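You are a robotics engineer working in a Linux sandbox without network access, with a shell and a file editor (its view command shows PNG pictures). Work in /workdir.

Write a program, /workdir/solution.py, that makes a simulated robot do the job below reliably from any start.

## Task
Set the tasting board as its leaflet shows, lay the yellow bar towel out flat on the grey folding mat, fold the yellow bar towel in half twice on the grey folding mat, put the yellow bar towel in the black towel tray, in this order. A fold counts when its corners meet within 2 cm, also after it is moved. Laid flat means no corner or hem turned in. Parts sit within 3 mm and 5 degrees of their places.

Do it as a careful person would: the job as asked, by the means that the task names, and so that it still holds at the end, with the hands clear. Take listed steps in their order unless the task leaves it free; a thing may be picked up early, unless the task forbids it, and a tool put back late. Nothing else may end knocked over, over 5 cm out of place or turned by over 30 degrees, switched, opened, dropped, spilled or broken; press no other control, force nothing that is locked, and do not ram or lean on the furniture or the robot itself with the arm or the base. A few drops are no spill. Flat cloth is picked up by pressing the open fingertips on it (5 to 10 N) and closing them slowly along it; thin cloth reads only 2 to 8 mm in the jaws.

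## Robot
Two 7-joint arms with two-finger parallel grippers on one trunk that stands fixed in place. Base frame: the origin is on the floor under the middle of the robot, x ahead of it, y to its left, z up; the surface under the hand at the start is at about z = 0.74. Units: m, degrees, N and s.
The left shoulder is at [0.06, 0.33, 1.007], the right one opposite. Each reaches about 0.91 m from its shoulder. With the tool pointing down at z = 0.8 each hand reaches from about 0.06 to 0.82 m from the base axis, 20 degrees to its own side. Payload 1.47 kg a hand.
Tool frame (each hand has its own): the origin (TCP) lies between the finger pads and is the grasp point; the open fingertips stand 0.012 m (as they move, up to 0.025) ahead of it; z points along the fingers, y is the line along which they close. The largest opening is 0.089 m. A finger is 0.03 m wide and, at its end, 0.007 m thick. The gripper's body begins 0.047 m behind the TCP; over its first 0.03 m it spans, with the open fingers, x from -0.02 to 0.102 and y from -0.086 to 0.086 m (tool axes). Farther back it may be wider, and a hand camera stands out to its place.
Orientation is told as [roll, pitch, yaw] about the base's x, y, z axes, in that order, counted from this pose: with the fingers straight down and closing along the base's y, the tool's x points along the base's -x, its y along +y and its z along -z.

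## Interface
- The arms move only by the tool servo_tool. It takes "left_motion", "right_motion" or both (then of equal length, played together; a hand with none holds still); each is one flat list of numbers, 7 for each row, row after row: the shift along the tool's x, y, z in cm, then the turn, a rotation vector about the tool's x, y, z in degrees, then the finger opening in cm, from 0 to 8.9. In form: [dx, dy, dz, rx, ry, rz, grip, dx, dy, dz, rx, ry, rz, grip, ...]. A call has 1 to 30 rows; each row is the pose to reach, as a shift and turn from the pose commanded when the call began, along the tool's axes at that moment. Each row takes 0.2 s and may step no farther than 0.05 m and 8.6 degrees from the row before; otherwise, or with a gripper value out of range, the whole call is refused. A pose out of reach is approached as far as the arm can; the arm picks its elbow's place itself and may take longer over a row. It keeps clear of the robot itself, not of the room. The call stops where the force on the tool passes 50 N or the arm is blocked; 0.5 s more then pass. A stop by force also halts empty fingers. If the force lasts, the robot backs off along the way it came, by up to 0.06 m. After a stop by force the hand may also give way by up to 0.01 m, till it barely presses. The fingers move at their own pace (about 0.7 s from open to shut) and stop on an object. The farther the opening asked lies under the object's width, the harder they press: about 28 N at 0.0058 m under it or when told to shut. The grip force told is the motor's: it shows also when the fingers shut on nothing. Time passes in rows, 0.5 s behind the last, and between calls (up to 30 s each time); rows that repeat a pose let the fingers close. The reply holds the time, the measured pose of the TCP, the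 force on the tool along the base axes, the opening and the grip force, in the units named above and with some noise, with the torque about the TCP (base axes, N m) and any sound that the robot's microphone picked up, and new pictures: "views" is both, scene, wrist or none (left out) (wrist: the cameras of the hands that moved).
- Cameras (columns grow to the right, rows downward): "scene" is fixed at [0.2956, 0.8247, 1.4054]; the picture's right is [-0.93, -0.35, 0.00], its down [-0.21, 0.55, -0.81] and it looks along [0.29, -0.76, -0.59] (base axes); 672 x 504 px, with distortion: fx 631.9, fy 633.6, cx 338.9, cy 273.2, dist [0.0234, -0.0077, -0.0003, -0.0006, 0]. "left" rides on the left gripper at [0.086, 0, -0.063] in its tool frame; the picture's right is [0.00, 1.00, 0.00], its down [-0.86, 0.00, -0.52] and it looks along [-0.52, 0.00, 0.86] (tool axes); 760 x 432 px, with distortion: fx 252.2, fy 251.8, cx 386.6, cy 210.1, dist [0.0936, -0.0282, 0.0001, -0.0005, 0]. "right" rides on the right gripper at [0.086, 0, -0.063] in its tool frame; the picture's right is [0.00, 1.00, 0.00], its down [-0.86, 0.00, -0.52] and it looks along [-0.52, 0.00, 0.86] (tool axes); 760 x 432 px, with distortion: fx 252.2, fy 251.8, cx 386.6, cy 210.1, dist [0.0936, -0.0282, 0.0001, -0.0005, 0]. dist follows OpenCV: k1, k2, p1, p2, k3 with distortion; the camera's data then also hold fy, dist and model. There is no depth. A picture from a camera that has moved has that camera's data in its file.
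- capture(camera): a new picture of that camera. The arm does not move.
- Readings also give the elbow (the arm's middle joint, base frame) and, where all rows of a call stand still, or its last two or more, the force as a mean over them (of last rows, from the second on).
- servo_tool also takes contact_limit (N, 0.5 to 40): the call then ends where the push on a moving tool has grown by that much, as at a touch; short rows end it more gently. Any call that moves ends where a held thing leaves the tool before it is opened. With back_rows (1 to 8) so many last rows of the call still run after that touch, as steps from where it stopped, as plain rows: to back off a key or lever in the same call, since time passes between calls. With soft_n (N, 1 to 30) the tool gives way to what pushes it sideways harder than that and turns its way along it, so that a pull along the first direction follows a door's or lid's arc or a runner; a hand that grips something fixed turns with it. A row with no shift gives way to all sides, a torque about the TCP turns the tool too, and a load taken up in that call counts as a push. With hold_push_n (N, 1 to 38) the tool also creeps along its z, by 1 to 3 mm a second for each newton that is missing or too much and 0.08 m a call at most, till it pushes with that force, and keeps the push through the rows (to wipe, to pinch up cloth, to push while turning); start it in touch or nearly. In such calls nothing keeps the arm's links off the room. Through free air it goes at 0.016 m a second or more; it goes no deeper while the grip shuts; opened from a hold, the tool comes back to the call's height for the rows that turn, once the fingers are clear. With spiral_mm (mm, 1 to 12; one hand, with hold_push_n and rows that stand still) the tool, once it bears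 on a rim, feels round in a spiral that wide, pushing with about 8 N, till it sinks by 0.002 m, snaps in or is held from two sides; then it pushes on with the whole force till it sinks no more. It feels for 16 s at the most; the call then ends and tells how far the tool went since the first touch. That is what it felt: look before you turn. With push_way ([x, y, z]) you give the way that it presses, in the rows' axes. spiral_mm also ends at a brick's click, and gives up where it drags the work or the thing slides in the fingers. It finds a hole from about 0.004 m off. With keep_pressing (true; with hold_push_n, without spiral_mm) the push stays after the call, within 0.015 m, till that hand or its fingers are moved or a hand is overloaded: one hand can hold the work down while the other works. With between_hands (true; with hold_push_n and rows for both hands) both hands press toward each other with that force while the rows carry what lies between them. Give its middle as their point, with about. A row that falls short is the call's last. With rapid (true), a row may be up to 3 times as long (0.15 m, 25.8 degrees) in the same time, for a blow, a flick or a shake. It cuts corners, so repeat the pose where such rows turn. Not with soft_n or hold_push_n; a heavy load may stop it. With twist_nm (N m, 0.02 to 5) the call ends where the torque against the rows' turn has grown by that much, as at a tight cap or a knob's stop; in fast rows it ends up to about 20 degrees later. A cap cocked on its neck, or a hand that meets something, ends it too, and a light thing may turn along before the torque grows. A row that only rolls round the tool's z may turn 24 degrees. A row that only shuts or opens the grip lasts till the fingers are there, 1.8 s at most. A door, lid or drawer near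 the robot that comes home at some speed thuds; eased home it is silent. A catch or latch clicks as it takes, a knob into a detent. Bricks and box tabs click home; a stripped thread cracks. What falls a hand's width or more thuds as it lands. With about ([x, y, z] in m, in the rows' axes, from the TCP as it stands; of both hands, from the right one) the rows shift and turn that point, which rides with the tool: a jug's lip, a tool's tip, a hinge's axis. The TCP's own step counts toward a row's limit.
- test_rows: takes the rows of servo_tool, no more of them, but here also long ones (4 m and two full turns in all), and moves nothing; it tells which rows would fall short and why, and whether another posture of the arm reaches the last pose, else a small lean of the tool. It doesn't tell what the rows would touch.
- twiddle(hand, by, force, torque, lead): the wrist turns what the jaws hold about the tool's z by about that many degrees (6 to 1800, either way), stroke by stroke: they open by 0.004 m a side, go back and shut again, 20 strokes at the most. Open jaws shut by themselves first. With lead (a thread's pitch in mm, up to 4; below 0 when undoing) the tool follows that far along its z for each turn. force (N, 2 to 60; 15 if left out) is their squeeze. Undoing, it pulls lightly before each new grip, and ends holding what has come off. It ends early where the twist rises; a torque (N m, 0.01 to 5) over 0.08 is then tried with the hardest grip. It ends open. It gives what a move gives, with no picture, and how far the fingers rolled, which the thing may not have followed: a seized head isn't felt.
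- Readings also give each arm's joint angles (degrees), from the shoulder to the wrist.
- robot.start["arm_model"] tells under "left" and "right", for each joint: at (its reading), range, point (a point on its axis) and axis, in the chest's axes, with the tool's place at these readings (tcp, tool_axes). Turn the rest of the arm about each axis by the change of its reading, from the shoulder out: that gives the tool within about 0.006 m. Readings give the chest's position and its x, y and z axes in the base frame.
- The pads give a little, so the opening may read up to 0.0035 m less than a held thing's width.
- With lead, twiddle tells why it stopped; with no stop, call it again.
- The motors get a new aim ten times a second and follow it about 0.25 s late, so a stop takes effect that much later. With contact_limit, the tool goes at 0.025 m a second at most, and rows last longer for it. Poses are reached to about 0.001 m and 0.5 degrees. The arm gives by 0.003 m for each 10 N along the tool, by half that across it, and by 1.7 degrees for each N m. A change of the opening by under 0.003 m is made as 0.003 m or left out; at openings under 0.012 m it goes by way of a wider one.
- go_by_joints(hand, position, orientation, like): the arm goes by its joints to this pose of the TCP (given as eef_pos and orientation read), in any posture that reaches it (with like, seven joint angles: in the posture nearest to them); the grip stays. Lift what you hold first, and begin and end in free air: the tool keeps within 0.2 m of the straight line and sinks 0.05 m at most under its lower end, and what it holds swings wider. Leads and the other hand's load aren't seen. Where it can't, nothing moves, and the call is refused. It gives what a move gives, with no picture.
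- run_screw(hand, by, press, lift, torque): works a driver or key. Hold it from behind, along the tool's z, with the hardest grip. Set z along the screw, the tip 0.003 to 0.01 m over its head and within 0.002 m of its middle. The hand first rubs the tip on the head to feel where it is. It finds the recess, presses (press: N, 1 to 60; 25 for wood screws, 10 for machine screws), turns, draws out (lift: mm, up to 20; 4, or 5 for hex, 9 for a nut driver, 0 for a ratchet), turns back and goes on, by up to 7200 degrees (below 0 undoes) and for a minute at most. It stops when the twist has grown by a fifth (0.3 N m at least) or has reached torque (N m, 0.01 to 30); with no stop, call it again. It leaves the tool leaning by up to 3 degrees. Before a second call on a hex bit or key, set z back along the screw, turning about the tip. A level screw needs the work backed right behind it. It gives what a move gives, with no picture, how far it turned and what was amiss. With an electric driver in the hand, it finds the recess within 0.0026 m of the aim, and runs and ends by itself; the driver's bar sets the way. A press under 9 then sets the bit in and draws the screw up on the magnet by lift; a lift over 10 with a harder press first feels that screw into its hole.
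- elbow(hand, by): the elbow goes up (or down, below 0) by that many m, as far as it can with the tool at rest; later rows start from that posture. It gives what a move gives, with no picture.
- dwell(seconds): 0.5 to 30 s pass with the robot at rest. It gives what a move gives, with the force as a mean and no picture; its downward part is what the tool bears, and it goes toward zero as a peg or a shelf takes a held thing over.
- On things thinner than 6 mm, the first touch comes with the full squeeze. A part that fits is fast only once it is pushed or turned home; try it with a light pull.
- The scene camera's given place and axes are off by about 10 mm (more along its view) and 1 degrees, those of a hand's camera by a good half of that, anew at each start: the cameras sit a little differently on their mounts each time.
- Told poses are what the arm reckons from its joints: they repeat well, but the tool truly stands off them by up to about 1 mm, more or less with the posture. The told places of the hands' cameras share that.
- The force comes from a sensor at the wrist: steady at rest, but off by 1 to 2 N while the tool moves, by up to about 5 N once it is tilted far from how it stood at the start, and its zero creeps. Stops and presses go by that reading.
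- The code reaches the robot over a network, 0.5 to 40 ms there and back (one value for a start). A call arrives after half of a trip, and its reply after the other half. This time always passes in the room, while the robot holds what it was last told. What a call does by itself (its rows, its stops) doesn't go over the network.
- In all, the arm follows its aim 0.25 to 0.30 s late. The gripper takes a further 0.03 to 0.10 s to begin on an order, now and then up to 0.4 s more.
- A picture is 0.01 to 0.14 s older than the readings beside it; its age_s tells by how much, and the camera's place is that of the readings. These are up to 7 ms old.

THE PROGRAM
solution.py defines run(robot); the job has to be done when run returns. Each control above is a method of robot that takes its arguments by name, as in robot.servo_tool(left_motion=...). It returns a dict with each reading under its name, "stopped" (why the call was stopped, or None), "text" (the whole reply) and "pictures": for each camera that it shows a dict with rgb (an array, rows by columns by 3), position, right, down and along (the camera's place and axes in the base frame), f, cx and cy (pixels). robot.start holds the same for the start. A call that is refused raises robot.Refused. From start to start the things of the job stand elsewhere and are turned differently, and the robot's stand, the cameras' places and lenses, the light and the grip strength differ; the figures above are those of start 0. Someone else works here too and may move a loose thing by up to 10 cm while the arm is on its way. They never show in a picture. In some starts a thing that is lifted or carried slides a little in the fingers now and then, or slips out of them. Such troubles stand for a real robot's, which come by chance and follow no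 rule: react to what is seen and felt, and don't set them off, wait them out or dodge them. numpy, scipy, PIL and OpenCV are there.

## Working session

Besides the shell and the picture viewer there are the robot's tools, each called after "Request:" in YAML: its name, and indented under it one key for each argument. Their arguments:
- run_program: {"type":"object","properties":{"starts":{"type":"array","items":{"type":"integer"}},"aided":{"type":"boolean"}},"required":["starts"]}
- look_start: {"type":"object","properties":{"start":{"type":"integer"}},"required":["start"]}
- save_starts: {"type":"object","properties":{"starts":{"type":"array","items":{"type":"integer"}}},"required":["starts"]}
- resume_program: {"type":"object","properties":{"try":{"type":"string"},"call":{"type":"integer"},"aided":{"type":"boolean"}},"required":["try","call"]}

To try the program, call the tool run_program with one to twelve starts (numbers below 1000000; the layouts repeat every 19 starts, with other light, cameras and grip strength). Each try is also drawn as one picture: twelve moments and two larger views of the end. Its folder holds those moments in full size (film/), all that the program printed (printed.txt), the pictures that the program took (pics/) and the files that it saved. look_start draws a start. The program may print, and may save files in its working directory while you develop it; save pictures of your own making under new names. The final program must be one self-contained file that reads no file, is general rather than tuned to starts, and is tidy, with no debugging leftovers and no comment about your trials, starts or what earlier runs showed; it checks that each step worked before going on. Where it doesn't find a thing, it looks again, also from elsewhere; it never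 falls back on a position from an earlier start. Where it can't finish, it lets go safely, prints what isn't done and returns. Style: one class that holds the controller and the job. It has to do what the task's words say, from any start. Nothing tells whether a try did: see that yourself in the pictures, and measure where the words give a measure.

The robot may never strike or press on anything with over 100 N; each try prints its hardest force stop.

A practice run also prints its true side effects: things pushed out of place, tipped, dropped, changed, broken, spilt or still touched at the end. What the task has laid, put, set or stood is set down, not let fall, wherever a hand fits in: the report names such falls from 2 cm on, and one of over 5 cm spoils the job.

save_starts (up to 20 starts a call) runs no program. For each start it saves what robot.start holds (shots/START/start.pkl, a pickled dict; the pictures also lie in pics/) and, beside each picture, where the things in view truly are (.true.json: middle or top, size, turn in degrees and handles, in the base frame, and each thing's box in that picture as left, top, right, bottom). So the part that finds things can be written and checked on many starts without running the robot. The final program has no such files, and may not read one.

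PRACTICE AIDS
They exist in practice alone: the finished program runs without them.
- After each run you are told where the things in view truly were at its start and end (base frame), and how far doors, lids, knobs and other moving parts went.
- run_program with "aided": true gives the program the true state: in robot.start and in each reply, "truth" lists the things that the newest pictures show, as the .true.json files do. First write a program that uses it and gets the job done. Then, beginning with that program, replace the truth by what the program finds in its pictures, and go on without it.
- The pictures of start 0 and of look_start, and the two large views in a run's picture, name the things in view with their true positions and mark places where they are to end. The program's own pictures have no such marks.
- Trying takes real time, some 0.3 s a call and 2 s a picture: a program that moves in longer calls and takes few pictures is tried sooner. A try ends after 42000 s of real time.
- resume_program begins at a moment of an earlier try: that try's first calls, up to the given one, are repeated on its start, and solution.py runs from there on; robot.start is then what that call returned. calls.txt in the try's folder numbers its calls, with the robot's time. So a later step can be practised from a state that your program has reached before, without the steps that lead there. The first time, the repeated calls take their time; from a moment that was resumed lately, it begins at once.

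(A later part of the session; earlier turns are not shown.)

Request:
run_program:
  starts: [400,401,402,403,404,405,406,407,408,409,410,411]
  aided: true

```text
start 400: the program ran to its end; ended at 551 s after 262 calls; force stops 0; side effects: none; picture: runs/111_start400/film.png
truly, at the start (base frame, m): tasting board middle [0.486, 0.126, 0.752], turned -95.0 degrees; orange tasting cup middle [0.372, 0.125, 0.766], turned 72.0 degrees; orange name sign middle [0.267, 0.203, 0.78], turned -82.0 degrees; green tasting cup middle [0.36, 0.413, 0.766], turned -180.0 degrees; green name sign middle [0.286, 0.272, 0.78], turned -74.0 degrees; purple tasting cup middle [0.36, 0.227, 0.766], turned 176.0 degrees; purple name sign middle [0.366, 0.337, 0.78], turned 46.0 degrees; cocoa shaker middle [0.277, 0.09, 0.769], turned 9.0 degrees; yellow bar towel middle [0.683, -0.1, 0.744], its own corners [[0.646, 0.089, 0.741], [0.708, -0.055, 0.743], [0.695, -0.186, 0.744], [0.64, 0.023, 0.742]], 44% lying open; grey folding mat top [0.42, -0.2, 0.74], turned 90.0 degrees; black towel tray inside top [0.67, 0.255, 0.744], turned 90.0 degrees; black towel tray middle [0.67, 0.255, 0.752], turned -90.0 degrees
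truly, at the end (base frame, m): tasting board middle [0.483, 0.153, 0.752], turned -94.0 degrees; orange tasting cup middle [0.372, 0.125, 0.766], turned 72.0 degrees; orange name sign middle [0.267, 0.203, 0.78], turned -82.0 degrees; green tasting cup middle [0.36, 0.413, 0.766], turned -180.0 degrees; green name sign middle [0.286, 0.272, 0.78], turned -74.0 degrees; purple tasting cup middle [0.36, 0.227, 0.766], turned 176.0 degrees; purple name sign middle [0.366, 0.337, 0.78], turned 46.0 degrees; cocoa shaker middle [0.277, 0.09, 0.769], turned 9.0 degrees; yellow bar towel middle [0.67, 0.256, 0.749], its own corners [[0.605, 0.165, 0.753], [0.605, 0.166, 0.749], [0.614, 0.153, 0.751], [0.612, 0.151, 0.748]], 27% lying open; grey folding mat top [0.42, -0.2, 0.74], turned 90.0 degrees; black towel tray inside top [0.67, 0.259, 0.744], turned 90.0 degrees; orange t-shirt middle [0.41, -0.605, 0.749], its own corners (two of the hem, then the upper outer ends) [[0.438, -0.59, 0.748], [0.516, -0.511, 0.755], [0.49, -0.83, 0.741], [0.511, -0.538, 0.748]], the middle of its top edge [0.534, -0.575, 0.742], 46% lying open; black towel tray middle [0.67, 0.259, 0.752], turned -90.0 degrees

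start 401: the program ran to its end; ended at 514 s after 241 calls; force stops 0; side effects: none; picture: runs/111_start401/film.png
truly, at the start (base frame, m): tasting board middle [0.488, 0.146, 0.752], turned -96.0 degrees; orange tasting cup middle [0.368, 0.069, 0.766], turned -131.0 degrees; orange name sign middle [0.263, 0.222, 0.78], turned -123.0 degrees; green tasting cup middle [0.342, 0.333, 0.766], turned 78.0 degrees; green name sign middle [0.269, 0.316, 0.78], turned -75.0 degrees; purple tasting cup middle [0.342, 0.199, 0.766], turned -59.0 degrees; purple name sign middle [0.36, 0.393, 0.78], turned 179.0 degrees; cocoa shaker middle [0.28, 0.079, 0.769], turned 144.0 degrees; yellow bar towel middle [0.654, -0.14, 0.744], its own corners [[0.624, 0.05, 0.741], [0.678, -0.093, 0.743], [0.664, -0.226, 0.744], [0.616, -0.016, 0.742]], 44% lying open; grey folding mat top [0.42, -0.2, 0.74], turned 90.0 degrees; black towel tray inside top [0.67, 0.255, 0.744], turned 90.0 degrees; black towel tray middle [0.67, 0.255, 0.752], turned -90.0 degrees
truly, at the end (base frame, m): tasting board middle [0.488, 0.146, 0.752], turned -96.0 degrees; orange tasting cup middle [0.368, 0.069, 0.766], turned -131.0 degrees; orange name sign middle [0.263, 0.222, 0.78], turned -123.0 degrees; green tasting cup middle [0.342, 0.333, 0.766], turned 78.0 degrees; green name sign middle [0.269, 0.316, 0.78], turned -75.0 degrees; purple tasting cup middle [0.342, 0.199, 0.766], turned -59.0 degrees; purple name sign middle [0.36, 0.393, 0.78], turned 179.0 degrees; cocoa shaker middle [0.28, 0.079, 0.769], turned 144.0 degrees; yellow bar towel middle [0.419, -0.133, 0.745], its own corners [[0.482, -0.044, 0.752], [0.479, -0.038, 0.747], [0.473, -0.031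, 0.749], [0.472, -0.029, 0.741]], 27% lying open; grey folding mat top [0.42, -0.2, 0.74], turned 90.0 degrees; black towel tray inside top [0.67, 0.255, 0.744], turned 90.0 degrees
EXC RuntimeError('the towel is not in the tray')

start 402: the program ran to its end; ended at 493 s after 239 calls; force stops 0; side effects: none; picture: runs/111_start402/film.png
truly, at the start (base frame, m): tasting board middle [0.471, 0.235, 0.752], turned -89.0 degrees; orange tasting cup middle [0.348, 0.096, 0.766], turned -114.0 degrees; orange name sign middle [0.29, 0.218, 0.78], turned -66.0 degrees; green tasting cup middle [0.356, 0.356, 0.766], turned -153.0 degrees; green name sign middle [0.263, 0.101, 0.78], turned -82.0 degrees; purple tasting cup middle [0.363, 0.274, 0.766], turned 71.0 degrees; purple name sign middle [0.356, 0.208, 0.78], turned -173.0 degrees; cocoa shaker middle [0.347, 0.162, 0.769], turned -97.0 degrees; yellow bar towel middle [0.669, -0.118, 0.744], its own corners [[0.645, 0.073, 0.741], [0.698, -0.072, 0.743], [0.678, -0.203, 0.743], [0.635, 0.007, 0.742]], 43% lying open; grey folding mat top [0.42, -0.2, 0.74], turned 90.0 degrees; black towel tray inside top [0.67, 0.255, 0.744], turned 90.0 degrees; black towel tray middle [0.67, 0.255, 0.752], turned -90.0 degrees
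truly, at the end (base frame, m): tasting board middle [0.471, 0.235, 0.752], turned -89.0 degrees; orange tasting cup middle [0.348, 0.096, 0.766], turned -114.0 degrees; orange name sign middle [0.29, 0.218, 0.78], turned -66.0 degrees; green tasting cup middle [0.356, 0.356, 0.766], turned -153.0 degrees; green name sign middle [0.263, 0.101, 0.78], turned -82.0 degrees; purple tasting cup middle [0.363, 0.274, 0.766], turned 71.0 degrees; purple name sign middle [0.356, 0.208, 0.78], turned -173.0 degrees; cocoa shaker middle [0.347, 0.162, 0.769], turned -97.0 degrees; yellow bar towel middle [0.677, 0.271, 0.749], its own corners [[0.611, 0.184, 0.751], [0.617, 0.179, 0.753], [0.623, 0.165, 0.753], [0.625, 0.165, 0.751]], 28% lying open; grey folding mat top [0.42, -0.2, 0.74], turned 90.0 degrees; black towel tray inside top [0.67, 0.264, 0.744], turned 90.0 degrees; orange t-shirt middle [0.41, -0.605, 0.749], its own corners (two of the hem, then the upper outer ends) [[0.438, -0.59, 0.748], [0.516, -0.511, 0.755], [0.49, -0.83, 0.741], [0.511, -0.538, 0.748]], the middle of its top edge [0.534, -0.575, 0.742], 46% lying open; black towel tray middle [0.67, 0.264, 0.752], turned -90.0 degrees

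start 403: the program ran to its end; ended at 556 s after 273 calls; force stops 0; side effects: none; picture: runs/111_start403/film.png
truly, at the start (base frame, m): tasting board middle [0.545, 0.254, 0.752], turned -91.0 degrees; orange tasting cup middle [0.428, 0.137, 0.766], turned 104.0 degrees; orange name sign middle [0.337, 0.277, 0.78], turned -70.0 degrees; green tasting cup middle [0.415, 0.376, 0.766], turned -69.0 degrees; green name sign middle [0.43, 0.064, 0.78], turned -18.0 degrees; purple tasting cup middle [0.448, 0.215, 0.766], turned 86.0 degrees; purple name sign middle [0.389, 0.293, 0.78], turned 67.0 degrees; cocoa shaker middle [0.351, 0.099, 0.769], turned -8.0 degrees; yellow bar towel middle [0.739, -0.107, 0.744], its own corners [[0.697, 0.081, 0.741], [0.761, -0.061, 0.743], [0.754, -0.193, 0.744], [0.694, 0.014, 0.742]], 44% lying open; grey folding mat top [0.47, -0.2, 0.74], turned 90.0 degrees; black towel tray inside top [0.72, 0.255, 0.744], turned 90.0 degrees; black towel tray middle [0.72, 0.255, 0.752], turned -90.0 degrees; valve rod middle [0.65, 0.7, 0.781], turned -90.0 degrees
truly, at the end (base frame, m): tasting board middle [0.545, 0.254, 0.752], turned -91.0 degrees; orange tasting cup middle [0.428, 0.137, 0.766], turned 104.0 degrees; orange name sign middle [0.337, 0.277, 0.78], turned -70.0 degrees; green tasting cup middle [0.415, 0.376, 0.766], turned -69.0 degrees; green name sign middle [0.43, 0.064, 0.78], turned -18.0 degrees; purple tasting cup middle [0.448, 0.215, 0.766], turned 86.0 degrees; purple name sign middle [0.389, 0.293, 0.78], turned 67.0 degrees; cocoa shaker middle [0.351, 0.099, 0.769], turned -8.0 degrees; yellow bar towel middle [0.723, 0.258, 0.749], its own corners [[0.631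, 0.191, 0.745], [0.675, 0.16, 0.752], [0.682, 0.146, 0.754], [0.682, 0.143, 0.745]], 31% lying open; grey folding mat top [0.47, -0.2, 0.74], turned 90.0 degrees; black towel tray inside top [0.72, 0.259, 0.744], turned 90.0 degrees; black towel tray middle [0.72, 0.259, 0.752], turned -90.0 degrees; orange t-shirt middle [0.46, -0.605, 0.749], its own corners (two of the hem, then the upper outer ends) [[0.488, -0.589, 0.748], [0.566, -0.511, 0.755], [0.54, -0.829, 0.741], [0.561, -0.538, 0.748]], the middle of its top edge [0.584, -0.574, 0.742], 46% lying open

start 404: the program ran to its end; ended at 556 s after 253 calls; force stops 0; side effects: none; picture: runs/111_start404/film.png
truly, at the start (base frame, m): tasting board middle [0.421, 0.146, 0.752], turned -84.0 degrees; orange tasting cup middle [0.258, 0.206, 0.766], turned 91.0 degrees; orange name sign middle [0.282, 0.427, 0.78], turned -8.0 degrees; green tasting cup middle [0.234, 0.364, 0.766], turned -144.0 degrees; green name sign middle [0.314, 0.289, 0.78], turned 112.0 degrees; purple tasting cup middle [0.261, 0.136, 0.766], turned 3.0 degrees; purple name sign middle [0.318, 0.133, 0.78], turned -104.0 degrees; cocoa shaker middle [0.342, 0.428, 0.769], turned -96.0 degrees; yellow bar towel middle [0.634, -0.071, 0.744], its own corners [[0.592, 0.116, 0.741], [0.657, -0.024, 0.743], [0.652, -0.153, 0.743], [0.588, 0.05, 0.742]], 44% lying open; grey folding mat top [0.37, -0.15, 0.74], turned 90.0 degrees; black towel tray inside top [0.62, 0.305, 0.744], turned 90.0 degrees; black towel tray middle [0.62, 0.305, 0.752], turned -90.0 degrees
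truly, at the end (base frame, m): tasting board middle [0.41, 0.182, 0.752], turned -83.0 degrees; orange tasting cup middle [0.258, 0.206, 0.766], turned 91.0 degrees; orange name sign middle [0.282, 0.427, 0.78], turned -8.0 degrees; green tasting cup middle [0.234, 0.364, 0.766], turned -144.0 degrees; green name sign middle [0.314, 0.289, 0.78], turned 112.0 degrees; purple tasting cup middle [0.261, 0.136, 0.766], turned 3.0 degrees; purple name sign middle [0.318, 0.133, 0.78], turned -104.0 degrees; cocoa shaker middle [0.342, 0.428, 0.769], turned -96.0 degrees; yellow bar towel middle [0.422, -0.086, 0.745], its own corners [[0.484, 0.001, 0.748], [0.482, 0.008, 0.745], [0.479, 0.016, 0.746], [0.481, 0.016, 0.745]], 26% lying open; grey folding mat top [0.37, -0.15, 0.74], turned 90.0 degrees; black towel tray inside top [0.62, 0.305, 0.744], turned 90.0 degrees
EXC RuntimeError('the towel is not in the tray')

start 405: the program ran to its end; ended at 563 s after 271 calls; force stops 0; side effects: none; picture: runs/111_start405/film.png
truly, at the start (base frame, m): tasting board middle [0.515, 0.138, 0.752], turned -86.0 degrees; orange tasting cup middle [0.405, 0.16, 0.766], turned 90.0 degrees; orange name sign middle [0.317, 0.201, 0.78], turned 88.0 degrees; green tasting cup middle [0.399, 0.271, 0.766], turned 36.0 degrees; green name sign middle [0.315, 0.119, 0.78], turned -28.0 degrees; purple tasting cup middle [0.337, 0.366, 0.766], turned 32.0 degrees; purple name sign middle [0.382, 0.072, 0.78], turned 135.0 degrees; cocoa shaker middle [0.328, 0.055, 0.769], turned 174.0 degrees; yellow bar towel middle [0.711, -0.095, 0.744], its own corners [[0.67, 0.093, 0.741], [0.736, -0.049, 0.743], [0.727, -0.177, 0.743], [0.666, 0.026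, 0.742]], 44% lying open; grey folding mat top [0.47, -0.2, 0.74], turned 90.0 degrees; black towel tray inside top [0.72, 0.255, 0.744], turned 90.0 degrees; black towel tray middle [0.72, 0.255, 0.752], turned -90.0 degrees
truly, at the end (base frame, m): tasting board middle [0.522, 0.227, 0.752], turned -86.0 degrees; orange tasting cup middle [0.405, 0.16, 0.766], turned 90.0 degrees; orange name sign middle [0.317, 0.201, 0.78], turned 88.0 degrees; green tasting cup middle [0.399, 0.271, 0.766], turned 36.0 degrees; purple tasting cup middle [0.337, 0.366, 0.766], turned 32.0 degrees; purple name sign middle [0.382, 0.072, 0.78], turned 135.0 degrees; yellow bar towel middle [0.716, -0.241, 0.745], its own corners [[0.65, -0.33, 0.748], [0.655, -0.337, 0.743], [0.662, -0.345, 0.745], [0.663, -0.345, 0.741]], 28% lying open; grey folding mat top [0.47, -0.2, 0.74], turned 90.0 degrees; black towel tray inside top [0.72, 0.255, 0.744], turned 90.0 degrees
EXC RuntimeError('the towel is not in the tray')

start 406: the program ran to its end; ended at 522 s after 257 calls; force stops 0; side effects: none; picture: runs/111_start406/film.png
truly, at the start (base frame, m): tasting board middle [0.421, 0.279, 0.752], turned -91.0 degrees; orange tasting cup middle [0.309, 0.239, 0.766], turned 108.0 degrees; orange name sign middle [0.333, 0.335, 0.78], turned -93.0 degrees; green tasting cup middle [0.313, 0.411, 0.766], turned 69.0 degrees; green name sign middle [0.232, 0.25, 0.78], turned 50.0 degrees; purple tasting cup middle [0.257, 0.324, 0.766], turned 100.0 degrees; purple name sign middle [0.232, 0.141, 0.78], turned 171.0 degrees; cocoa shaker middle [0.306, 0.132, 0.769], turned -51.0 degrees; yellow bar towel middle [0.601, -0.068, 0.744], its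 own corners [[0.566, 0.121, 0.741], [0.628, -0.02, 0.743], [0.617, -0.151, 0.744], [0.56, 0.055, 0.742]], 44% lying open; grey folding mat top [0.37, -0.15, 0.74], turned 90.0 degrees; black towel tray inside top [0.62, 0.305, 0.744], turned 90.0 degrees; black towel tray middle [0.62, 0.305, 0.752], turned -90.0 degrees; valve rod middle [0.55, 0.75, 0.781], turned -90.0 degrees; short post middle [0.475, 0.775, 0.779], turned 90.0 degrees; valve stand middle [0.55, 0.75, 0.753], turned 90.0 degrees
truly, at the end (base frame, m): tasting board middle [0.421, 0.279, 0.752], turned -91.0 degrees; orange tasting cup middle [0.309, 0.239, 0.766], turned 108.0 degrees; orange name sign middle [0.333, 0.335, 0.78], turned -93.0 degrees; green tasting cup middle [0.313, 0.411, 0.766], turned 69.0 degrees; green name sign middle [0.232, 0.25, 0.78], turned 50.0 degrees; purple tasting cup middle [0.257, 0.324, 0.766], turned 100.0 degrees; purple name sign middle [0.232, 0.141, 0.78], turned 171.0 degrees; cocoa shaker middle [0.306, 0.132, 0.769], turned -51.0 degrees; yellow bar towel middle [0.624, 0.321, 0.749], its own corners [[0.56, 0.231, 0.764], [0.567, 0.232, 0.756], [0.572, 0.215, 0.752], [0.571, 0.215, 0.751]], 28% lying open; grey folding mat top [0.37, -0.15, 0.74], turned 90.0 degrees; black towel tray inside top [0.62, 0.314, 0.744], turned 90.0 degrees; orange t-shirt middle [0.36, -0.555, 0.749], its own corners (two of the hem, then the upper outer ends) [[0.388, -0.539, 0.748], [0.466, -0.461, 0.755], [0.44, -0.779, 0.741], [0.461, -0.488, 0.748]], the middle of its top edge [0.484, -0.524, 0.742], 46% lying open; black towel tray middle [0.62, 0.314, 0.752], turned -90.0 degrees

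start 407: the program ran to its end; ended at 567 s after 261 calls; force stops 0; side effects: none; picture: runs/111_start407/film.png
truly, at the start (base frame, m): tasting board middle [0.465, 0.11, 0.752], turned 91.0 degrees; orange tasting cup middle [0.345, 0.154, 0.766], turned 91.0 degrees; orange name sign middle [0.254, 0.303, 0.78], turned 66.0 degrees; green tasting cup middle [0.35, 0.36, 0.766], turned 61.0 degrees; green name sign middle [0.287, 0.182, 0.78], turned -108.0 degrees; purple tasting cup middle [0.353, 0.242, 0.766], turned 69.0 degrees; purple name sign middle [0.3, 0.07, 0.78], turned -131.0 degrees; cocoa shaker middle [0.363, 0.087, 0.769], turned 92.0 degrees; yellow bar towel middle [0.706, -0.1, 0.744], its own corners [[0.659, 0.087, 0.741], [0.73, -0.05, 0.743], [0.726, -0.181, 0.743], [0.657, 0.02, 0.742]], 44% lying open; grey folding mat top [0.42, -0.2, 0.74], turned 90.0 degrees; black towel tray inside top [0.67, 0.255, 0.744], turned 90.0 degrees; black towel tray middle [0.67, 0.255, 0.752], turned -90.0 degrees
truly, at the end (base frame, m): tasting board middle [0.47, 0.153, 0.752], turned 88.0 degrees; orange tasting cup middle [0.345, 0.154, 0.766], turned 91.0 degrees; orange name sign middle [0.254, 0.303, 0.78], turned 66.0 degrees; green tasting cup middle [0.35, 0.36, 0.766], turned 61.0 degrees; green name sign middle [0.287, 0.182, 0.78], turned -108.0 degrees; purple tasting cup middle [0.353, 0.242, 0.766], turned 69.0 degrees; purple name sign middle [0.3, 0.07, 0.78], turned -131.0 degrees; cocoa shaker middle [0.363, 0.087, 0.769], turned 92.0 degrees; yellow bar towel middle [0.421, -0.116, 0.745], its own corners [[0.487, -0.029, 0.747], [0.483, -0.025, 0.748], [0.48, -0.014, 0.747], [0.482,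 -0.014, 0.743]], 26% lying open; grey folding mat top [0.42, -0.2, 0.74], turned 90.0 degrees; black towel tray inside top [0.67, 0.255, 0.744], turned 90.0 degrees
EXC RuntimeError('the towel is not in the tray')

start 408: the program ran to its end; ended at 552 s after 282 calls; force stops 0; side effects: none; picture: runs/111_start408/film.png
truly, at the start (base frame, m): tasting board middle [0.518, 0.248, 0.752], turned -92.0 degrees; orange tasting cup middle [0.353, 0.201, 0.766], turned -138.0 degrees; orange name sign middle [0.346, 0.299, 0.78], turned -169.0 degrees; green tasting cup middle [0.313, 0.466, 0.766], turned -25.0 degrees; green name sign middle [0.413, 0.378, 0.78], turned 6.0 degrees; purple tasting cup middle [0.333, 0.363, 0.766], turned 90.0 degrees; purple name sign middle [0.431, 0.468, 0.78], turned -89.0 degrees; cocoa shaker middle [0.423, 0.198, 0.769], turned 157.0 degrees; yellow bar towel middle [0.701, -0.027, 0.744], its own corners [[0.671, 0.163, 0.741], [0.722, 0.019, 0.743], [0.711, -0.111, 0.744], [0.661, 0.096, 0.742]], 44% lying open; grey folding mat top [0.47, -0.1, 0.74], turned 90.0 degrees; black towel tray inside top [0.72, 0.355, 0.744], turned 90.0 degrees
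truly, at the end (base frame, m): tasting board middle [0.518, 0.248, 0.752], turned -92.0 degrees; orange tasting cup middle [0.353, 0.201, 0.766], turned -138.0 degrees; orange name sign middle [0.346, 0.299, 0.78], turned -169.0 degrees; green tasting cup middle [0.313, 0.466, 0.766], turned -25.0 degrees; green name sign middle [0.413, 0.378, 0.78], turned 6.0 degrees; purple tasting cup middle [0.333, 0.363, 0.766], turned 90.0 degrees; purple name sign middle [0.431, 0.468, 0.78], turned -89.0 degrees; cocoa shaker middle [0.423, 0.198, 0.769], turned 157.0 degrees; yellow bar towel middle [0.727, 0.356, 0.749], its own corners [[0.643, 0.284, 0.748], [0.674, 0.26, 0.751], [0.683, 0.242, 0.755], [0.684, 0.241, 0.745]], 29% lying open; grey folding mat top [0.47, -0.1, 0.74], turned 90.0 degrees; black towel tray inside top [0.72, 0.361, 0.744], turned 90.0 degrees; orange t-shirt middle [0.46, -0.505, 0.749], its own corners (two of the hem, then the upper outer ends) [[0.488, -0.489, 0.748], [0.566, -0.411, 0.755], [0.54, -0.729, 0.741], [0.561, -0.438, 0.748]], the middle of its top edge [0.584, -0.474, 0.742], 46% lying open; black towel tray middle [0.72, 0.361, 0.752], turned -90.0 degrees

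start 409: the program ran to its end; ended at 537 s after 265 calls; force stops 0; side effects: none; picture: runs/111_start409/film.png
truly, at the start (base frame, m): tasting board middle [0.486, 0.294, 0.752], turned -89.0 degrees; orange tasting cup middle [0.341, 0.262, 0.766], turned 4.0 degrees; orange name sign middle [0.287, 0.499, 0.78], turned -151.0 degrees; green tasting cup middle [0.387, 0.455, 0.766], turned 87.0 degrees; green name sign middle [0.279, 0.342, 0.78], turned -30.0 degrees; purple tasting cup middle [0.381, 0.349, 0.766], turned 175.0 degrees; purple name sign middle [0.312, 0.405, 0.78], turned -96.0 degrees; cocoa shaker middle [0.355, 0.18, 0.769], turned -150.0 degrees; yellow bar towel middle [0.679, -0.006, 0.745], its own corners [[0.632, 0.18, 0.741], [0.7, 0.043, 0.743], [0.699, -0.085, 0.743], [0.629, 0.113, 0.742]], 43% lying open; grey folding mat top [0.42, -0.1, 0.74], turned 90.0 degrees; black towel tray inside top [0.67, 0.355, 0.744], turned 90.0 degrees; black towel tray middle [0.67, 0.355, 0.752], turned -90.0 degrees; valve rod middle [0.6, 0.8, 0.781], turned -90.0 degrees; short post middle [0.525, 0.825, 0.779], turned 90.0 degrees
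truly, at the end (base frame, m): tasting board middle [0.486, 0.294, 0.752], turned -89.0 degrees; orange tasting cup middle [0.341, 0.262, 0.766], turned 4.0 degrees; orange name sign middle [0.287, 0.499, 0.78], turned -151.0 degrees; green tasting cup middle [0.387, 0.455, 0.766], turned 87.0 degrees; green name sign middle [0.279, 0.342, 0.78], turned -30.0 degrees; purple tasting cup middle [0.381, 0.349, 0.766], turned 175.0 degrees; purple name sign middle [0.312, 0.405, 0.78], turned -96.0 degrees; cocoa shaker middle [0.355, 0.18, 0.769], turned -150.0 degrees; yellow bar towel middle [0.67, 0.365, 0.749], its own corners [[0.58, 0.298, 0.745], [0.619, 0.268, 0.748], [0.628, 0.253, 0.753], [0.627, 0.25, 0.745]], 30% lying open; grey folding mat top [0.42, -0.1, 0.74], turned 90.0 degrees; black towel tray inside top [0.67, 0.366, 0.744], turned 90.0 degrees; orange t-shirt middle [0.41, -0.505, 0.749], its own corners (two of the hem, then the upper outer ends) [[0.438, -0.489, 0.748], [0.516, -0.411, 0.755], [0.49, -0.729, 0.741], [0.511, -0.438, 0.748]], the middle of its top edge [0.534, -0.474, 0.742], 46% lying open; black towel tray middle [0.67, 0.366, 0.752], turned -90.0 degrees

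start 410: the program ran to its end; ended at 591 s after 281 calls; force stops 0; side effects: none; picture: runs/111_start410/film.png
truly, at the start (base frame, m): tasting board middle [0.471, 0.188, 0.752], turned 88.0 degrees; orange tasting cup middle [0.364, 0.15, 0.766], turned 101.0 degrees; orange name sign middle [0.449, 0.388, 0.78], turned -35.0 degrees; green tasting cup middle [0.309, 0.344, 0.766], turned -4.0 degrees; green name sign middle [0.372, 0.064, 0.78], turned 63.0 degrees; purple tasting cup middle [0.343, 0.27, 0.766], turned 88.0 degrees; purple name sign middle [0.296, 0.179, 0.78], turned 118.0 degrees; cocoa shaker middle [0.313, 0.058, 0.769], turned -15.0 degrees; yellow bar towel middle [0.706, -0.099, 0.744], its own corners [[0.659, 0.087, 0.741], [0.73, -0.049, 0.743], [0.726, -0.18, 0.743], [0.657, 0.02, 0.742]], 44% lying open; grey folding mat top [0.42, -0.2, 0.74], turned 90.0 degrees; black towel tray inside top [0.67, 0.255, 0.744], turned 90.0 degrees; black towel tray middle [0.67, 0.255, 0.752], turned -90.0 degrees
truly, at the end (base frame, m): tasting board middle [0.471, 0.188, 0.752], turned 88.0 degrees; orange tasting cup middle [0.364, 0.15, 0.766], turned 101.0 degrees; orange name sign middle [0.414, 0.357, 0.746], turned -44.0 degrees; green tasting cup middle [0.309, 0.344, 0.766], turned -4.0 degrees; green name sign middle [0.372, 0.064, 0.78], turned 63.0 degrees; purple tasting cup middle [0.343, 0.27, 0.766], turned 88.0 degrees; cocoa shaker middle [0.313, 0.058, 0.769], turned -15.0 degrees; yellow bar towel middle [0.658, -0.192, 0.745], its own corners [[0.587, -0.277, 0.749], [0.585, -0.275, 0.749], [0.584, -0.282, 0.746], [0.583, -0.284, 0.745]], 27% lying open; grey folding mat top [0.42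, -0.2, 0.74], turned 90.0 degrees; black towel tray inside top [0.67, 0.255, 0.744], turned 90.0 degrees; short post middle [0.525, 0.725, 0.779], turned 90.0 degrees
EXC RuntimeError('the towel is not in the tray')

start 411: the program ran to its end; ended at 573 s after 263 calls; force stops 0; side effects: none; picture: runs/111_start411/film.png
truly, at the start (base frame, m): tasting board middle [0.417, 0.298, 0.752], turned -92.0 degrees; orange tasting cup middle [0.38, 0.106, 0.766], turned 64.0 degrees; orange name sign middle [0.211, 0.338, 0.78], turned 77.0 degrees; green tasting cup middle [0.287, 0.378, 0.766], turned 44.0 degrees; green name sign middle [0.229, 0.112, 0.78], turned 90.0 degrees; purple tasting cup middle [0.227, 0.197, 0.766], turned 23.0 degrees; purple name sign middle [0.309, 0.3, 0.78], turned -16.0 degrees; cocoa shaker middle [0.291, 0.116, 0.769], turned -162.0 degrees; yellow bar towel middle [0.608, -0.061, 0.744], its own corners [[0.593, 0.13, 0.741], [0.637, -0.019, 0.743], [0.611, -0.149, 0.744], [0.579, 0.064, 0.742]], 44% lying open; grey folding mat top [0.37, -0.15, 0.74], turned 90.0 degrees; black towel tray inside top [0.62, 0.305, 0.744], turned 90.0 degrees; black towel tray middle [0.62, 0.305, 0.752], turned -90.0 degrees
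truly, at the end (base frame, m): tasting board middle [0.417, 0.298, 0.752], turned -92.0 degrees; orange tasting cup middle [0.38, 0.106, 0.766], turned 64.0 degrees; orange name sign middle [0.211, 0.338, 0.78], turned 77.0 degrees; green tasting cup middle [0.287, 0.378, 0.766], turned 44.0 degrees; green name sign middle [0.228, 0.114, 0.78], turned 87.0 degrees; purple name sign middle [0.309, 0.3, 0.78], turned -16.0 degrees; cocoa shaker middle [0.291, 0.116, 0.769], turned -162.0 degrees; yellow bar towel middle [0.572, -0.136, 0.745], its own corners [[0.474, -0.186, 0.745], [0.484, -0.202, 0.741], [0.488, -0.218, 0.747], [0.49, -0.221, 0.741]], 28% lying open; grey folding mat top [0.37, -0.15, 0.74], turned 90.0 degrees; black towel tray inside top [0.62, 0.305, 0.744], turned 90.0 degrees
EXC RuntimeError('the towel is not in the tray')
```

```bash
cd /workdir && for s in 400 401 402 403; do echo "=== $s"; sed -n '/^P/p;/FOLD2/,$p' runs/111_start$s/log.txt | grep -v ' look ' | grep -v flank | sed 's/ F \[.*tray/ tray/' | cut -c1-170; done
```

```text
=== 400
P (50, 0.018, 0.02)
  t392 FOLD2 [-2.045 -3.223  7.431  0.124  2.013]
#167 S folded [ 490 -100  744] al [-4 -1  2  3] lat [-1 -2  0  2] z [11  3  2  1] max 12 w 88.8 88.8 tray [0, 0]
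V (58, 0.016, 0.018)
  t406 scoop [ 438.482 -301.941] -87.686 2.175 4.5
#175 S scooped [487 -75 744] al [-1 -1  1  2] lat [ 1 -2  0  2] z [11  3  2  1] max 10 w 34.7 4.5 tray [0, 0]
  t408 towed -87.638 4.0
#179 S released [ 487 -114  744] al [ 3  1 -3 -2] lat [ 2  0 -3  0] z [9 4 3 1] max 9 w 34.7 22.1 tray [0, 0]
V (50, 0.032, 0)
  t430 scoop [ 436.959 -314.947] -86.76 0.462 5.6
#189 S scooped [484 -88 744] al [ 4  2 -4 -2] lat [ 2  0 -2  0] z [9 4 3 1] max 10 w 34.4 5.6 tray [0, 0]
  t433 towed -86.766 5.6
#193 S released [ 489 -134  745] al [ 5  3 -5 -4] lat [ 3  2 -4 -1] z [9 5 4 2] max 13 w 34.4 21.6 tray [0, 0]
V (50, 0.024, 0.012)
  t455 scoop [ 437.089 -333.608] -86.82 0.562 5.6
#203 S scooped [ 490 -103  745] al [ 5  3 -5 -4] lat [ 3  1 -3 -1] z [9 5 4 2] max 13 w 34.7 5.6 tray [0, 0]
  t458 towed -86.764 5.6
#207 S released [ 494 -151  745] al [ 6  4 -5 -4] lat [ 4  2 -4 -2] z [9 5 5 2] max 14 w 34.7 22.1 tray [0, 0]
V (50, 0.018, 0.02)
  t480 scoop [ 437.244 -350.9  ] -88.229 1.162 4.5
#218 S tow [ 467 -137  745] al [ 6  3 -5 -4] lat [ 3  1 -4 -1] z [9 5 5 2] max 13 w 34.4 4.5 tray [0, 0]
#220 S tow [ 454 -175  745] al [ 6  4 -6 -4] lat [ 3  2 -3 -1] z [9 5 5 2] max 13 w 34.4 4.0 tray [0, 0]
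#222 S tow [ 455 -215  745] al [ 6  4 -5 -5] lat [ 3  2 -3 -1] z [9 5 5 2] max 13 w 34.4 4.0 tray [0, 0]
#224 S tow [ 490 -240  745] al [ 5  4 -5 -4] lat [ 3  1 -4 -1] z [9 5 5 2] max 13 w 34.4 4.0 tray [0, 0]
#226 S tow [ 505 -278  745] al [ 5  4 -5 -4] lat [ 3  2 -3 -1] z [9 5 5 2] max 12 w 34.4 4.0 tray [0.67, 0.255]
#228 S tow [ 550 -267  745] al [ 5  3 -5 -4] lat [ 3  2 -4 -1] z [9 5 5 2] max 12 w 34.4 4.0 tray [0.67, 0.255]
#230 S tow [ 582 -222  746] al [ 5  4 -5 -4] lat [ 3  2 -4 -1] z [10  5  5  2] max 13 w 34.4 4.0 tray [0.67, 0.255]
#232 S tow [ 589 -200  746] al [ 5  4 -5 -4] lat [ 3  2 -4 -1] z [10  5  5  2] max 13 w 34.4 4.0 tray [0.67, 0.255]
  t500 towed 81.281 4.0
  t510 in tray [ -83.82  -525.701] [  72.169 -299.708]
  t528 scoop [674.991 -13.58 ] 83.29 0.362 4.5
#247 S tow [ 596 -170  745] al [ 6  5 -6 -5] lat [ 3  2 -4 -2] z [9 5 5 2] max 13 w 4.5 34.7 tray [0.67, 0.255]
#249 S tow [ 597 -100  745] al [ 7  5 -6 -5] lat [ 3  2 -4 -1] z [9 5 5 2] max 15 w 4.5 34.7 tray [0.67, 0.259]
#251 S tow [599 -31 745] al [ 6  5 -6 -5] lat [ 3  2 -3 -1] z [9 5 5 2] max 14 w 4.5 34.7 tray [0.67, 0.259]
#253 S tow [605  32 745] al [ 6  5 -6 -5] lat [ 4  3 -5 -2] z [6 5 6 2] max 15 w 4.5 34.7 tray [0.67, 0.259]
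#255 S tow [608 107 764] al [ 8  6 -7 -6] lat [ 6  4 -4 -5] z [36 28 18 13] max 29 w 4.5 34.7 tray [0.67, 0.259]
#257 S tow [609 159 750] al [ 7  7 -6 -8] lat [ 4  4 -5 -3] z [13  9 11  8] max 17 w 4.5 34.7 tray [0.67, 0.259]
  t544 towed 89.931 4.5
  t551 in tray [ -73.763 -110.251] [ 73.946 109.853]
#262 S end [609 159 750] al [ 6  7 -6 -8] lat [ 4  4 -5 -3] z [13  9 11  8] max 16 w 88.8 88.8 tray [0.67, 0.259]
=== 401
P (58, 0.016, 0.018)
  t332 FOLD2 [-0.257 -1.505  5.93   1.853  0.407]
#144 S folded [ 490 -106  748] al [-1  1  1 -1] lat [ 0  2 -1 -2] z [15  9  8  1] max 14 w 88.8 88.8 tray [0, 0]
V (50, 0.032, 0)
  t346 scoop [ 436.418 -306.986] -88.002 1.162 3.6
#152 S scooped [486 -82 748] al [ 3  1 -1 -3] lat [ 3  2 -2 -3] z [15  8  8  1] max 16 w 34.9 3.6 tray [0, 0]
  t349 towed -88.064 3.6
#156 S released [ 486 -125  748] al [ 5  2 -3 -5] lat [ 4  3 -3 -3] z [13  7  9  1] max 17 w 34.9 21.6 tray [0, 0]
V (50, 0.024, 0.012)
  t370 scoop [ 434.678 -325.078] -86.698 0.962 4.8
#166 S scooped [486 -93 748] al [ 5  3 -3 -5] lat [ 3  3 -3 -3] z [13  7  9  1] max 17 w 34.9 4.8 tray [0, 0]
  t373 towed -86.768 4.8
#170 S released [ 485 -140  748] al [ 6  4 -4 -6] lat [ 4  3 -4 -3] z [13  7  9  1] max 18 w 34.9 22.1 tray [0, 0]
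V (58, 0.032, 0)
  t394 scoop [ 434.627 -341.089] -86.386 2.375 3.2
#180 S scooped [ 485 -112  748] al [ 6  3 -4 -6] lat [ 4  3 -3 -4] z [13  7  9  1] max 18 w 34.9 3.2 tray [0, 0]
  t397 towed -86.075 3.2
#184 S released [ 481 -153  748] al [ 7  3 -4 -6] lat [ 4  3 -3 -4] z [13  7  9  1] max 19 w 34.9 22.5 tray [0, 0]
V (58, 0.016, 0.018)
  t418 scoop [ 435.935 -355.339] -85.285 2.475 2.7
  t422 mishap not all layers of the towel are caught
  t426 in tray [-324.837 -584.626] [-168.645 -370.597]
  t440 scoop [ 432.662 -323.948] -85.236 2.575 2.1
  t444 mishap not all layers of the towel are caught
  t448 in tray [-320.862 -558.634] [-176.678 -344.626]
  t462 scoop [ 424.61  -298.906] -88.831 2.475 2.3
  t466 mishap not all layers of the towel are caught
  t470 in tray [-322.874 -536.634] [-176.707 -322.632]
  t484 scoop [ 425.937 -277.299] -87.879 2.675 2.1
  t488 mishap not all layers of the towel are caught
  t492 in tray [-324.903 -516.634] [-178.705 -302.624]
  t506 scoop [ 427.166 -255.374] -86.878 2.875 2.1
  t510 mishap not all layers of the towel are caught
  t514 in tray [-328.924 -494.634] [-178.73  -280.622]
Traceback (most recent call last):
  File "/workdir/dev/dbg.py", line 34, in launch
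    if step: step(j,g)
             ~~~~^^^^^
  File "/workdir/dev/dbg.py", line 40, in step
    g.update(j=j,log=log); exec(compile(open('/workdir/dev/x.py').read(),'x.py','exec'),g); exec(compile(text,'trial','exec'),g)
                                                                                            ~~~~^^^^^^^^^^^^^^^^^^^^^^^^^^^^^^^^
  File "trial", line 16, in <module>
  File "main.py", line 1705, in stow
    raise RuntimeError('the towel is not in the tray')
RuntimeError: the towel is not in the tray

=== 402
P (50, 0.032, 0)
  t334 FOLD2 [-3.238 -2.516  5.55   1.003  2.22 ]
#144 S folded [491 -98 747] al [-2 -2  2  3] lat [ 0 -3  1  1] z [10  9  5  3] max 8 w 88.9 88.9 tray [0, 0]
V (58, 0.016, 0.018)
  t348 scoop [ 447.465 -305.044] -85.601 2.275 4.9
#152 S scooped [489 -86 747] al [-2 -2  2  2] lat [ 0 -2  2  1] z [10  9  5  3] max 8 w 34.7 4.9 tray [0, 0]
  t351 towed -85.709 4.9
#156 S released [ 486 -121  747] al [ 1 -2  0  0] lat [-1 -2  1  1] z [10  9  5  3] max 7 w 34.7 21.7 tray [0, 0]
V (50, 0.018, 0.02)
  t372 scoop [ 447.397 -315.253] -81.416 0.862 4.6
#166 S scooped [481 -93 747] al [ 3 -2 -1 -1] lat [ 0 -2  1  1] z [ 9 10  5  4] max 6 w 34.3 4.6 tray [0, 0]
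  t375 towed -81.547 4.6
#170 S released [ 485 -148  747] al [ 5  0 -2 -2] lat [ 1 -2  1  1] z [9 9 6 4] max 8 w 34.3 22.0 tray [0, 0]
V (58, 0.024, 0.01)
  t397 scoop [ 450.725 -340.496] -82.488 2.175 4.6
#180 S scooped [ 483 -122  748] al [ 5  0 -3 -3] lat [ 1 -2  0  0] z [ 9 10  6  5] max 9 w 34.7 4.6 tray [0, 0]
  t400 towed -82.424 4.6
#184 S released [ 485 -176  747] al [ 7  0 -4 -4] lat [ 2 -2  0  0] z [8 9 7 5] max 11 w 34.7 21.7 tray [0, 0]
V (50, 0.032, 0)
  t422 scoop [ 454.167 -375.861] -81.703 1.262 3.8
#195 S tow [ 460 -190  747] al [ 9  1 -5 -4] lat [ 3 -2  0 -1] z [ 7 10  7  5] max 14 w 35.7 3.8 tray [0, 0]
#197 S tow [ 456 -234  747] al [ 7  1 -4 -4] lat [ 4 -2  0 -1] z [8 9 7 5] max 12 w 35.7 3.5 tray [0, 0]
#199 S tow [ 474 -269  747] al [ 7  1 -4 -4] lat [ 4 -2 -1 -1] z [8 9 7 5] max 12 w 35.7 3.5 tray [0, 0]
#201 S tow [ 505 -291  747] al [ 7  1 -4 -4] lat [ 5 -3 -1 -1] z [9 9 6 5] max 12 w 35.7 3.5 tray [0, 0]
#203 S tow [ 534 -307  747] al [ 6  1 -3 -3] lat [ 4 -3 -1 -1] z [8 9 6 5] max 10 w 35.7 3.5 tray [0, 0]
#205 S tow [ 571 -278  747] al [ 6  1 -4 -4] lat [ 5 -2 -1 -1] z [8 9 7 5] max 11 w 35.7 3.5 tray [0.67, 0.255]
#207 S tow [ 596 -226  747] al [ 6  1 -3 -3] lat [ 4 -3  0 -1] z [8 9 7 5] max 11 w 35.7 3.5 tray [0.67, 0.255]
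#209 S tow [ 609 -176  747] al [ 6  1 -4 -3] lat [ 4 -2 -1 -1] z [8 9 7 5] max 10 w 35.7 3.5 tray [0.67, 0.255]
  t442 towed 84.611 3.5
  t453 in tray [ -62.982 -452.739] [  77.483 -235.286]
  t471 scoop [676.049  10.643] 88.299 2.062 4.6
#224 S tow [ 613 -131  747] al [ 7  2 -5 -5] lat [ 5 -1 -1 -2] z [7 9 7 5] max 14 w 4.6 34.7 tray [0.67, 0.264]
#226 S tow [610 -57 747] al [ 7  2 -5 -5] lat [ 4 -1 -1 -2] z [7 9 7 5] max 13 w 4.6 34.7 tray [0.67, 0.264]
#228 S tow [612   6 747] al [ 8  3 -5 -5] lat [ 5 -1 -2 -2] z [7 9 7 5] max 14 w 4.6 34.7 tray [0.67, 0.264]
#230 S tow [612  86 748] al [ 9  6 -8 -8] lat [ 7  1 -4 -5] z [12  7  7  5] max 21 w 4.6 34.7 tray [0.67, 0.264]
#232 S tow [617 146 754] al [ 8  4 -6 -6] lat [ 8  2 -5 -5] z [11 13 17 15] max 20 w 4.6 34.7 tray [0.67, 0.264]
#234 S tow [619 173 752] al [11  6 -8 -8] lat [ 8  2 -5 -6] z [11 12 13 11] max 23 w 4.6 34.7 tray [0.67, 0.264]
  t486 towed 89.555 4.6
  t492 in tray [-70.222 -99.263] [ 83.555 122.781]
#239 S end [619 173 752] al [11  6 -8 -8] lat [ 8  2 -4 -6] z [11 13 13 11] max 23 w 88.9 88.9 tray [0.67, 0.264]
=== 403
P (50, 0.024, 0.012)
  t346 FOLD2 [-1.17  -4.046  5.823 -2.287  3.509]
#150 S folded [492 -94 745] al [-8  2  2  4] lat [ 0  1 -2  0] z [8 9 2 1] max 13 w 88.8 88.8 tray [0, 0]
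V (50, 0.032, 0)
  t360 scoop [ 443.446 -295.55 ] -86.332 0.562 4.8
#158 S scooped [491 -78 746] al [-3  1  1  2] lat [ 1  1 -2  0] z [11  9  3  1] max 11 w 34.8 4.8 tray [0, 0]
  t363 towed -86.3 4.8
#162 S released [ 487 -118  748] al [ 2  3 -3 -2] lat [ 2  1 -2  0] z [12 10  7  1] max 11 w 34.8 21.8 tray [0, 0]
V (58, 0.016, 0.018)
  t384 scoop [ 442.791 -309.302] -84.699 1.575 4.1
#172 S scooped [488 -91 747] al [ 4  2 -3 -3] lat [ 3  0 -2  0] z [10 11  7  1] max 11 w 34.8 4.1 tray [0, 0]
  t387 towed -84.801 4.1
#176 S released [ 488 -141  747] al [ 6  3 -5 -4] lat [ 5  0 -3 -1] z [ 9 11  8  1] max 14 w 34.8 21.5 tray [0, 0]
V (50, 0.018, 0.02)
  t408 scoop [ 444.865 -336.524] -84.352 0.562 7.0
#186 S scooped [ 490 -117  746] al [13  0 -7 -7] lat [15 -3 -7 -5] z [ 5 11  8  1] max 29 w 35.2 7.0 tray [0, 0]
  t411 towed -84.289 6.7
#190 S released [ 497 -174  746] al [16  1 -8 -8] lat [15 -3 -6 -5] z [ 4 10  9  1] max 32 w 35.2 21.8 tray [0, 0]
V (50, 0.024, 0.012)
  t432 scoop [ 448.086 -371.552] -86.82 0.862 9.6
#201 S tow [ 486 -168  745] al [ 19   0 -10  -9] lat [17 -4 -7 -5] z [ 2 10  8  1] max 38 w 34.8 6.3 tray [0, 0]
#203 S tow [ 484 -201  745] al [ 19   0 -10  -9] lat [16 -4 -7 -5] z [ 3 10  8  1] max 37 w 34.8 6.3 tray [0, 0]
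#205 S tow [ 486 -235  745] al [ 18   0 -10  -9] lat [17 -4 -8 -6] z [ 3 10  8  1] max 37 w 34.8 6.3 tray [0, 0]
#207 S tow [ 529 -256  745] al [18  0 -9 -9] lat [18 -5 -8 -5] z [ 3 10  8  1] max 38 w 34.8 5.9 tray [0, 0]
#209 S tow [ 550 -298  746] al [15  1 -9 -7] lat [19 -4 -8 -7] z [ 4 10  8  1] max 36 w 34.8 3.3 tray [0, 0]
#211 S tow [ 592 -287  745] al [15  1 -8 -8] lat [20 -4 -9 -7] z [ 3 10  8  1] max 36 w 34.8 3.3 tray [0.72, 0.255]
#213 S tow [ 624 -241  745] al [14  1 -8 -7] lat [19 -4 -9 -6] z [ 3 10  8  1] max 35 w 34.8 3.3 tray [0.72, 0.255]
#215 S tow [ 641 -180  745] al [14  1 -8 -7] lat [20 -5 -9 -7] z [ 3 10  8  1] max 36 w 34.8 3.3 tray [0.72, 0.255]
#217 S tow [ 644 -170  745] al [14  1 -8 -7] lat [20 -4 -9 -6] z [ 3 10  8  1] max 36 w 34.8 3.3 tray [0.72, 0.255]
  t454 towed 84.299 3.3
  t464 in tray [ -90.418 -445.462] [  70.572 -226.677]
  t481 scoop [715.742  24.349] 86.82 11.262 0.0
  t486 mishap not all layers of the towel are caught
  t490 in tray [ -95.937 -446.925] [  63.982 -226.356]
  t508 scoop [715.461  23.767] 86.987 11.062 0.0
  t512 mishap not all layers of the towel are caught
  t517 in tray [ -94.977 -446.532] [  65.001 -230.184]
  t534 scoop [712.545  21.433] 87.839 -0.538 3.3
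#258 S tow [ 645 -130  745] al [ 27  -3 -13 -12] lat [ 29  -8 -12  -9] z [ 1  9 10  1] max 57 w 3.3 34.8 tray [0.72, 0.259]
#260 S tow [653 -60 746] al [ 28  -3 -12 -12] lat [ 29  -7 -12 -10] z [ 1 10 10  1] max 58 w 3.3 34.8 tray [0.72, 0.259]
#262 S tow [660  -1 745] al [ 30  -4 -13 -14] lat [ 32  -8 -14 -11] z [ 1  9 10  1] max 64 w 3.3 34.8 tray [0.72, 0.259]
#264 S tow [661  77 751] al [ 27   1 -14 -14] lat [ 33  -6 -14 -12] z [27  6 10  1] max 66 w 3.3 34.8 tray [0.72, 0.259]
#266 S tow [664 140 755] al [ 27  -4 -10 -12] lat [ 35  -8 -14 -14] z [ 5 12 22 21] max 65 w 3.3 34.8 tray [0.72, 0.259]
#268 S tow [668 160 749] al [ 31   0 -14 -16] lat [ 37  -8 -15 -15] z [ 5 12 14  5] max 69 w 3.3 34.8 tray [0.72, 0.259]
  t549 towed 89.816 3.3
  t556 in tray [ -90.079 -110.618] [ 93.826 111.283]
#273 S end [668 160 749] al [ 31   0 -14 -17] lat [ 36  -8 -15 -15] z [ 5 12 14  5] max 70 w 88.4 88.8 tray [0.72, 0.259]
```

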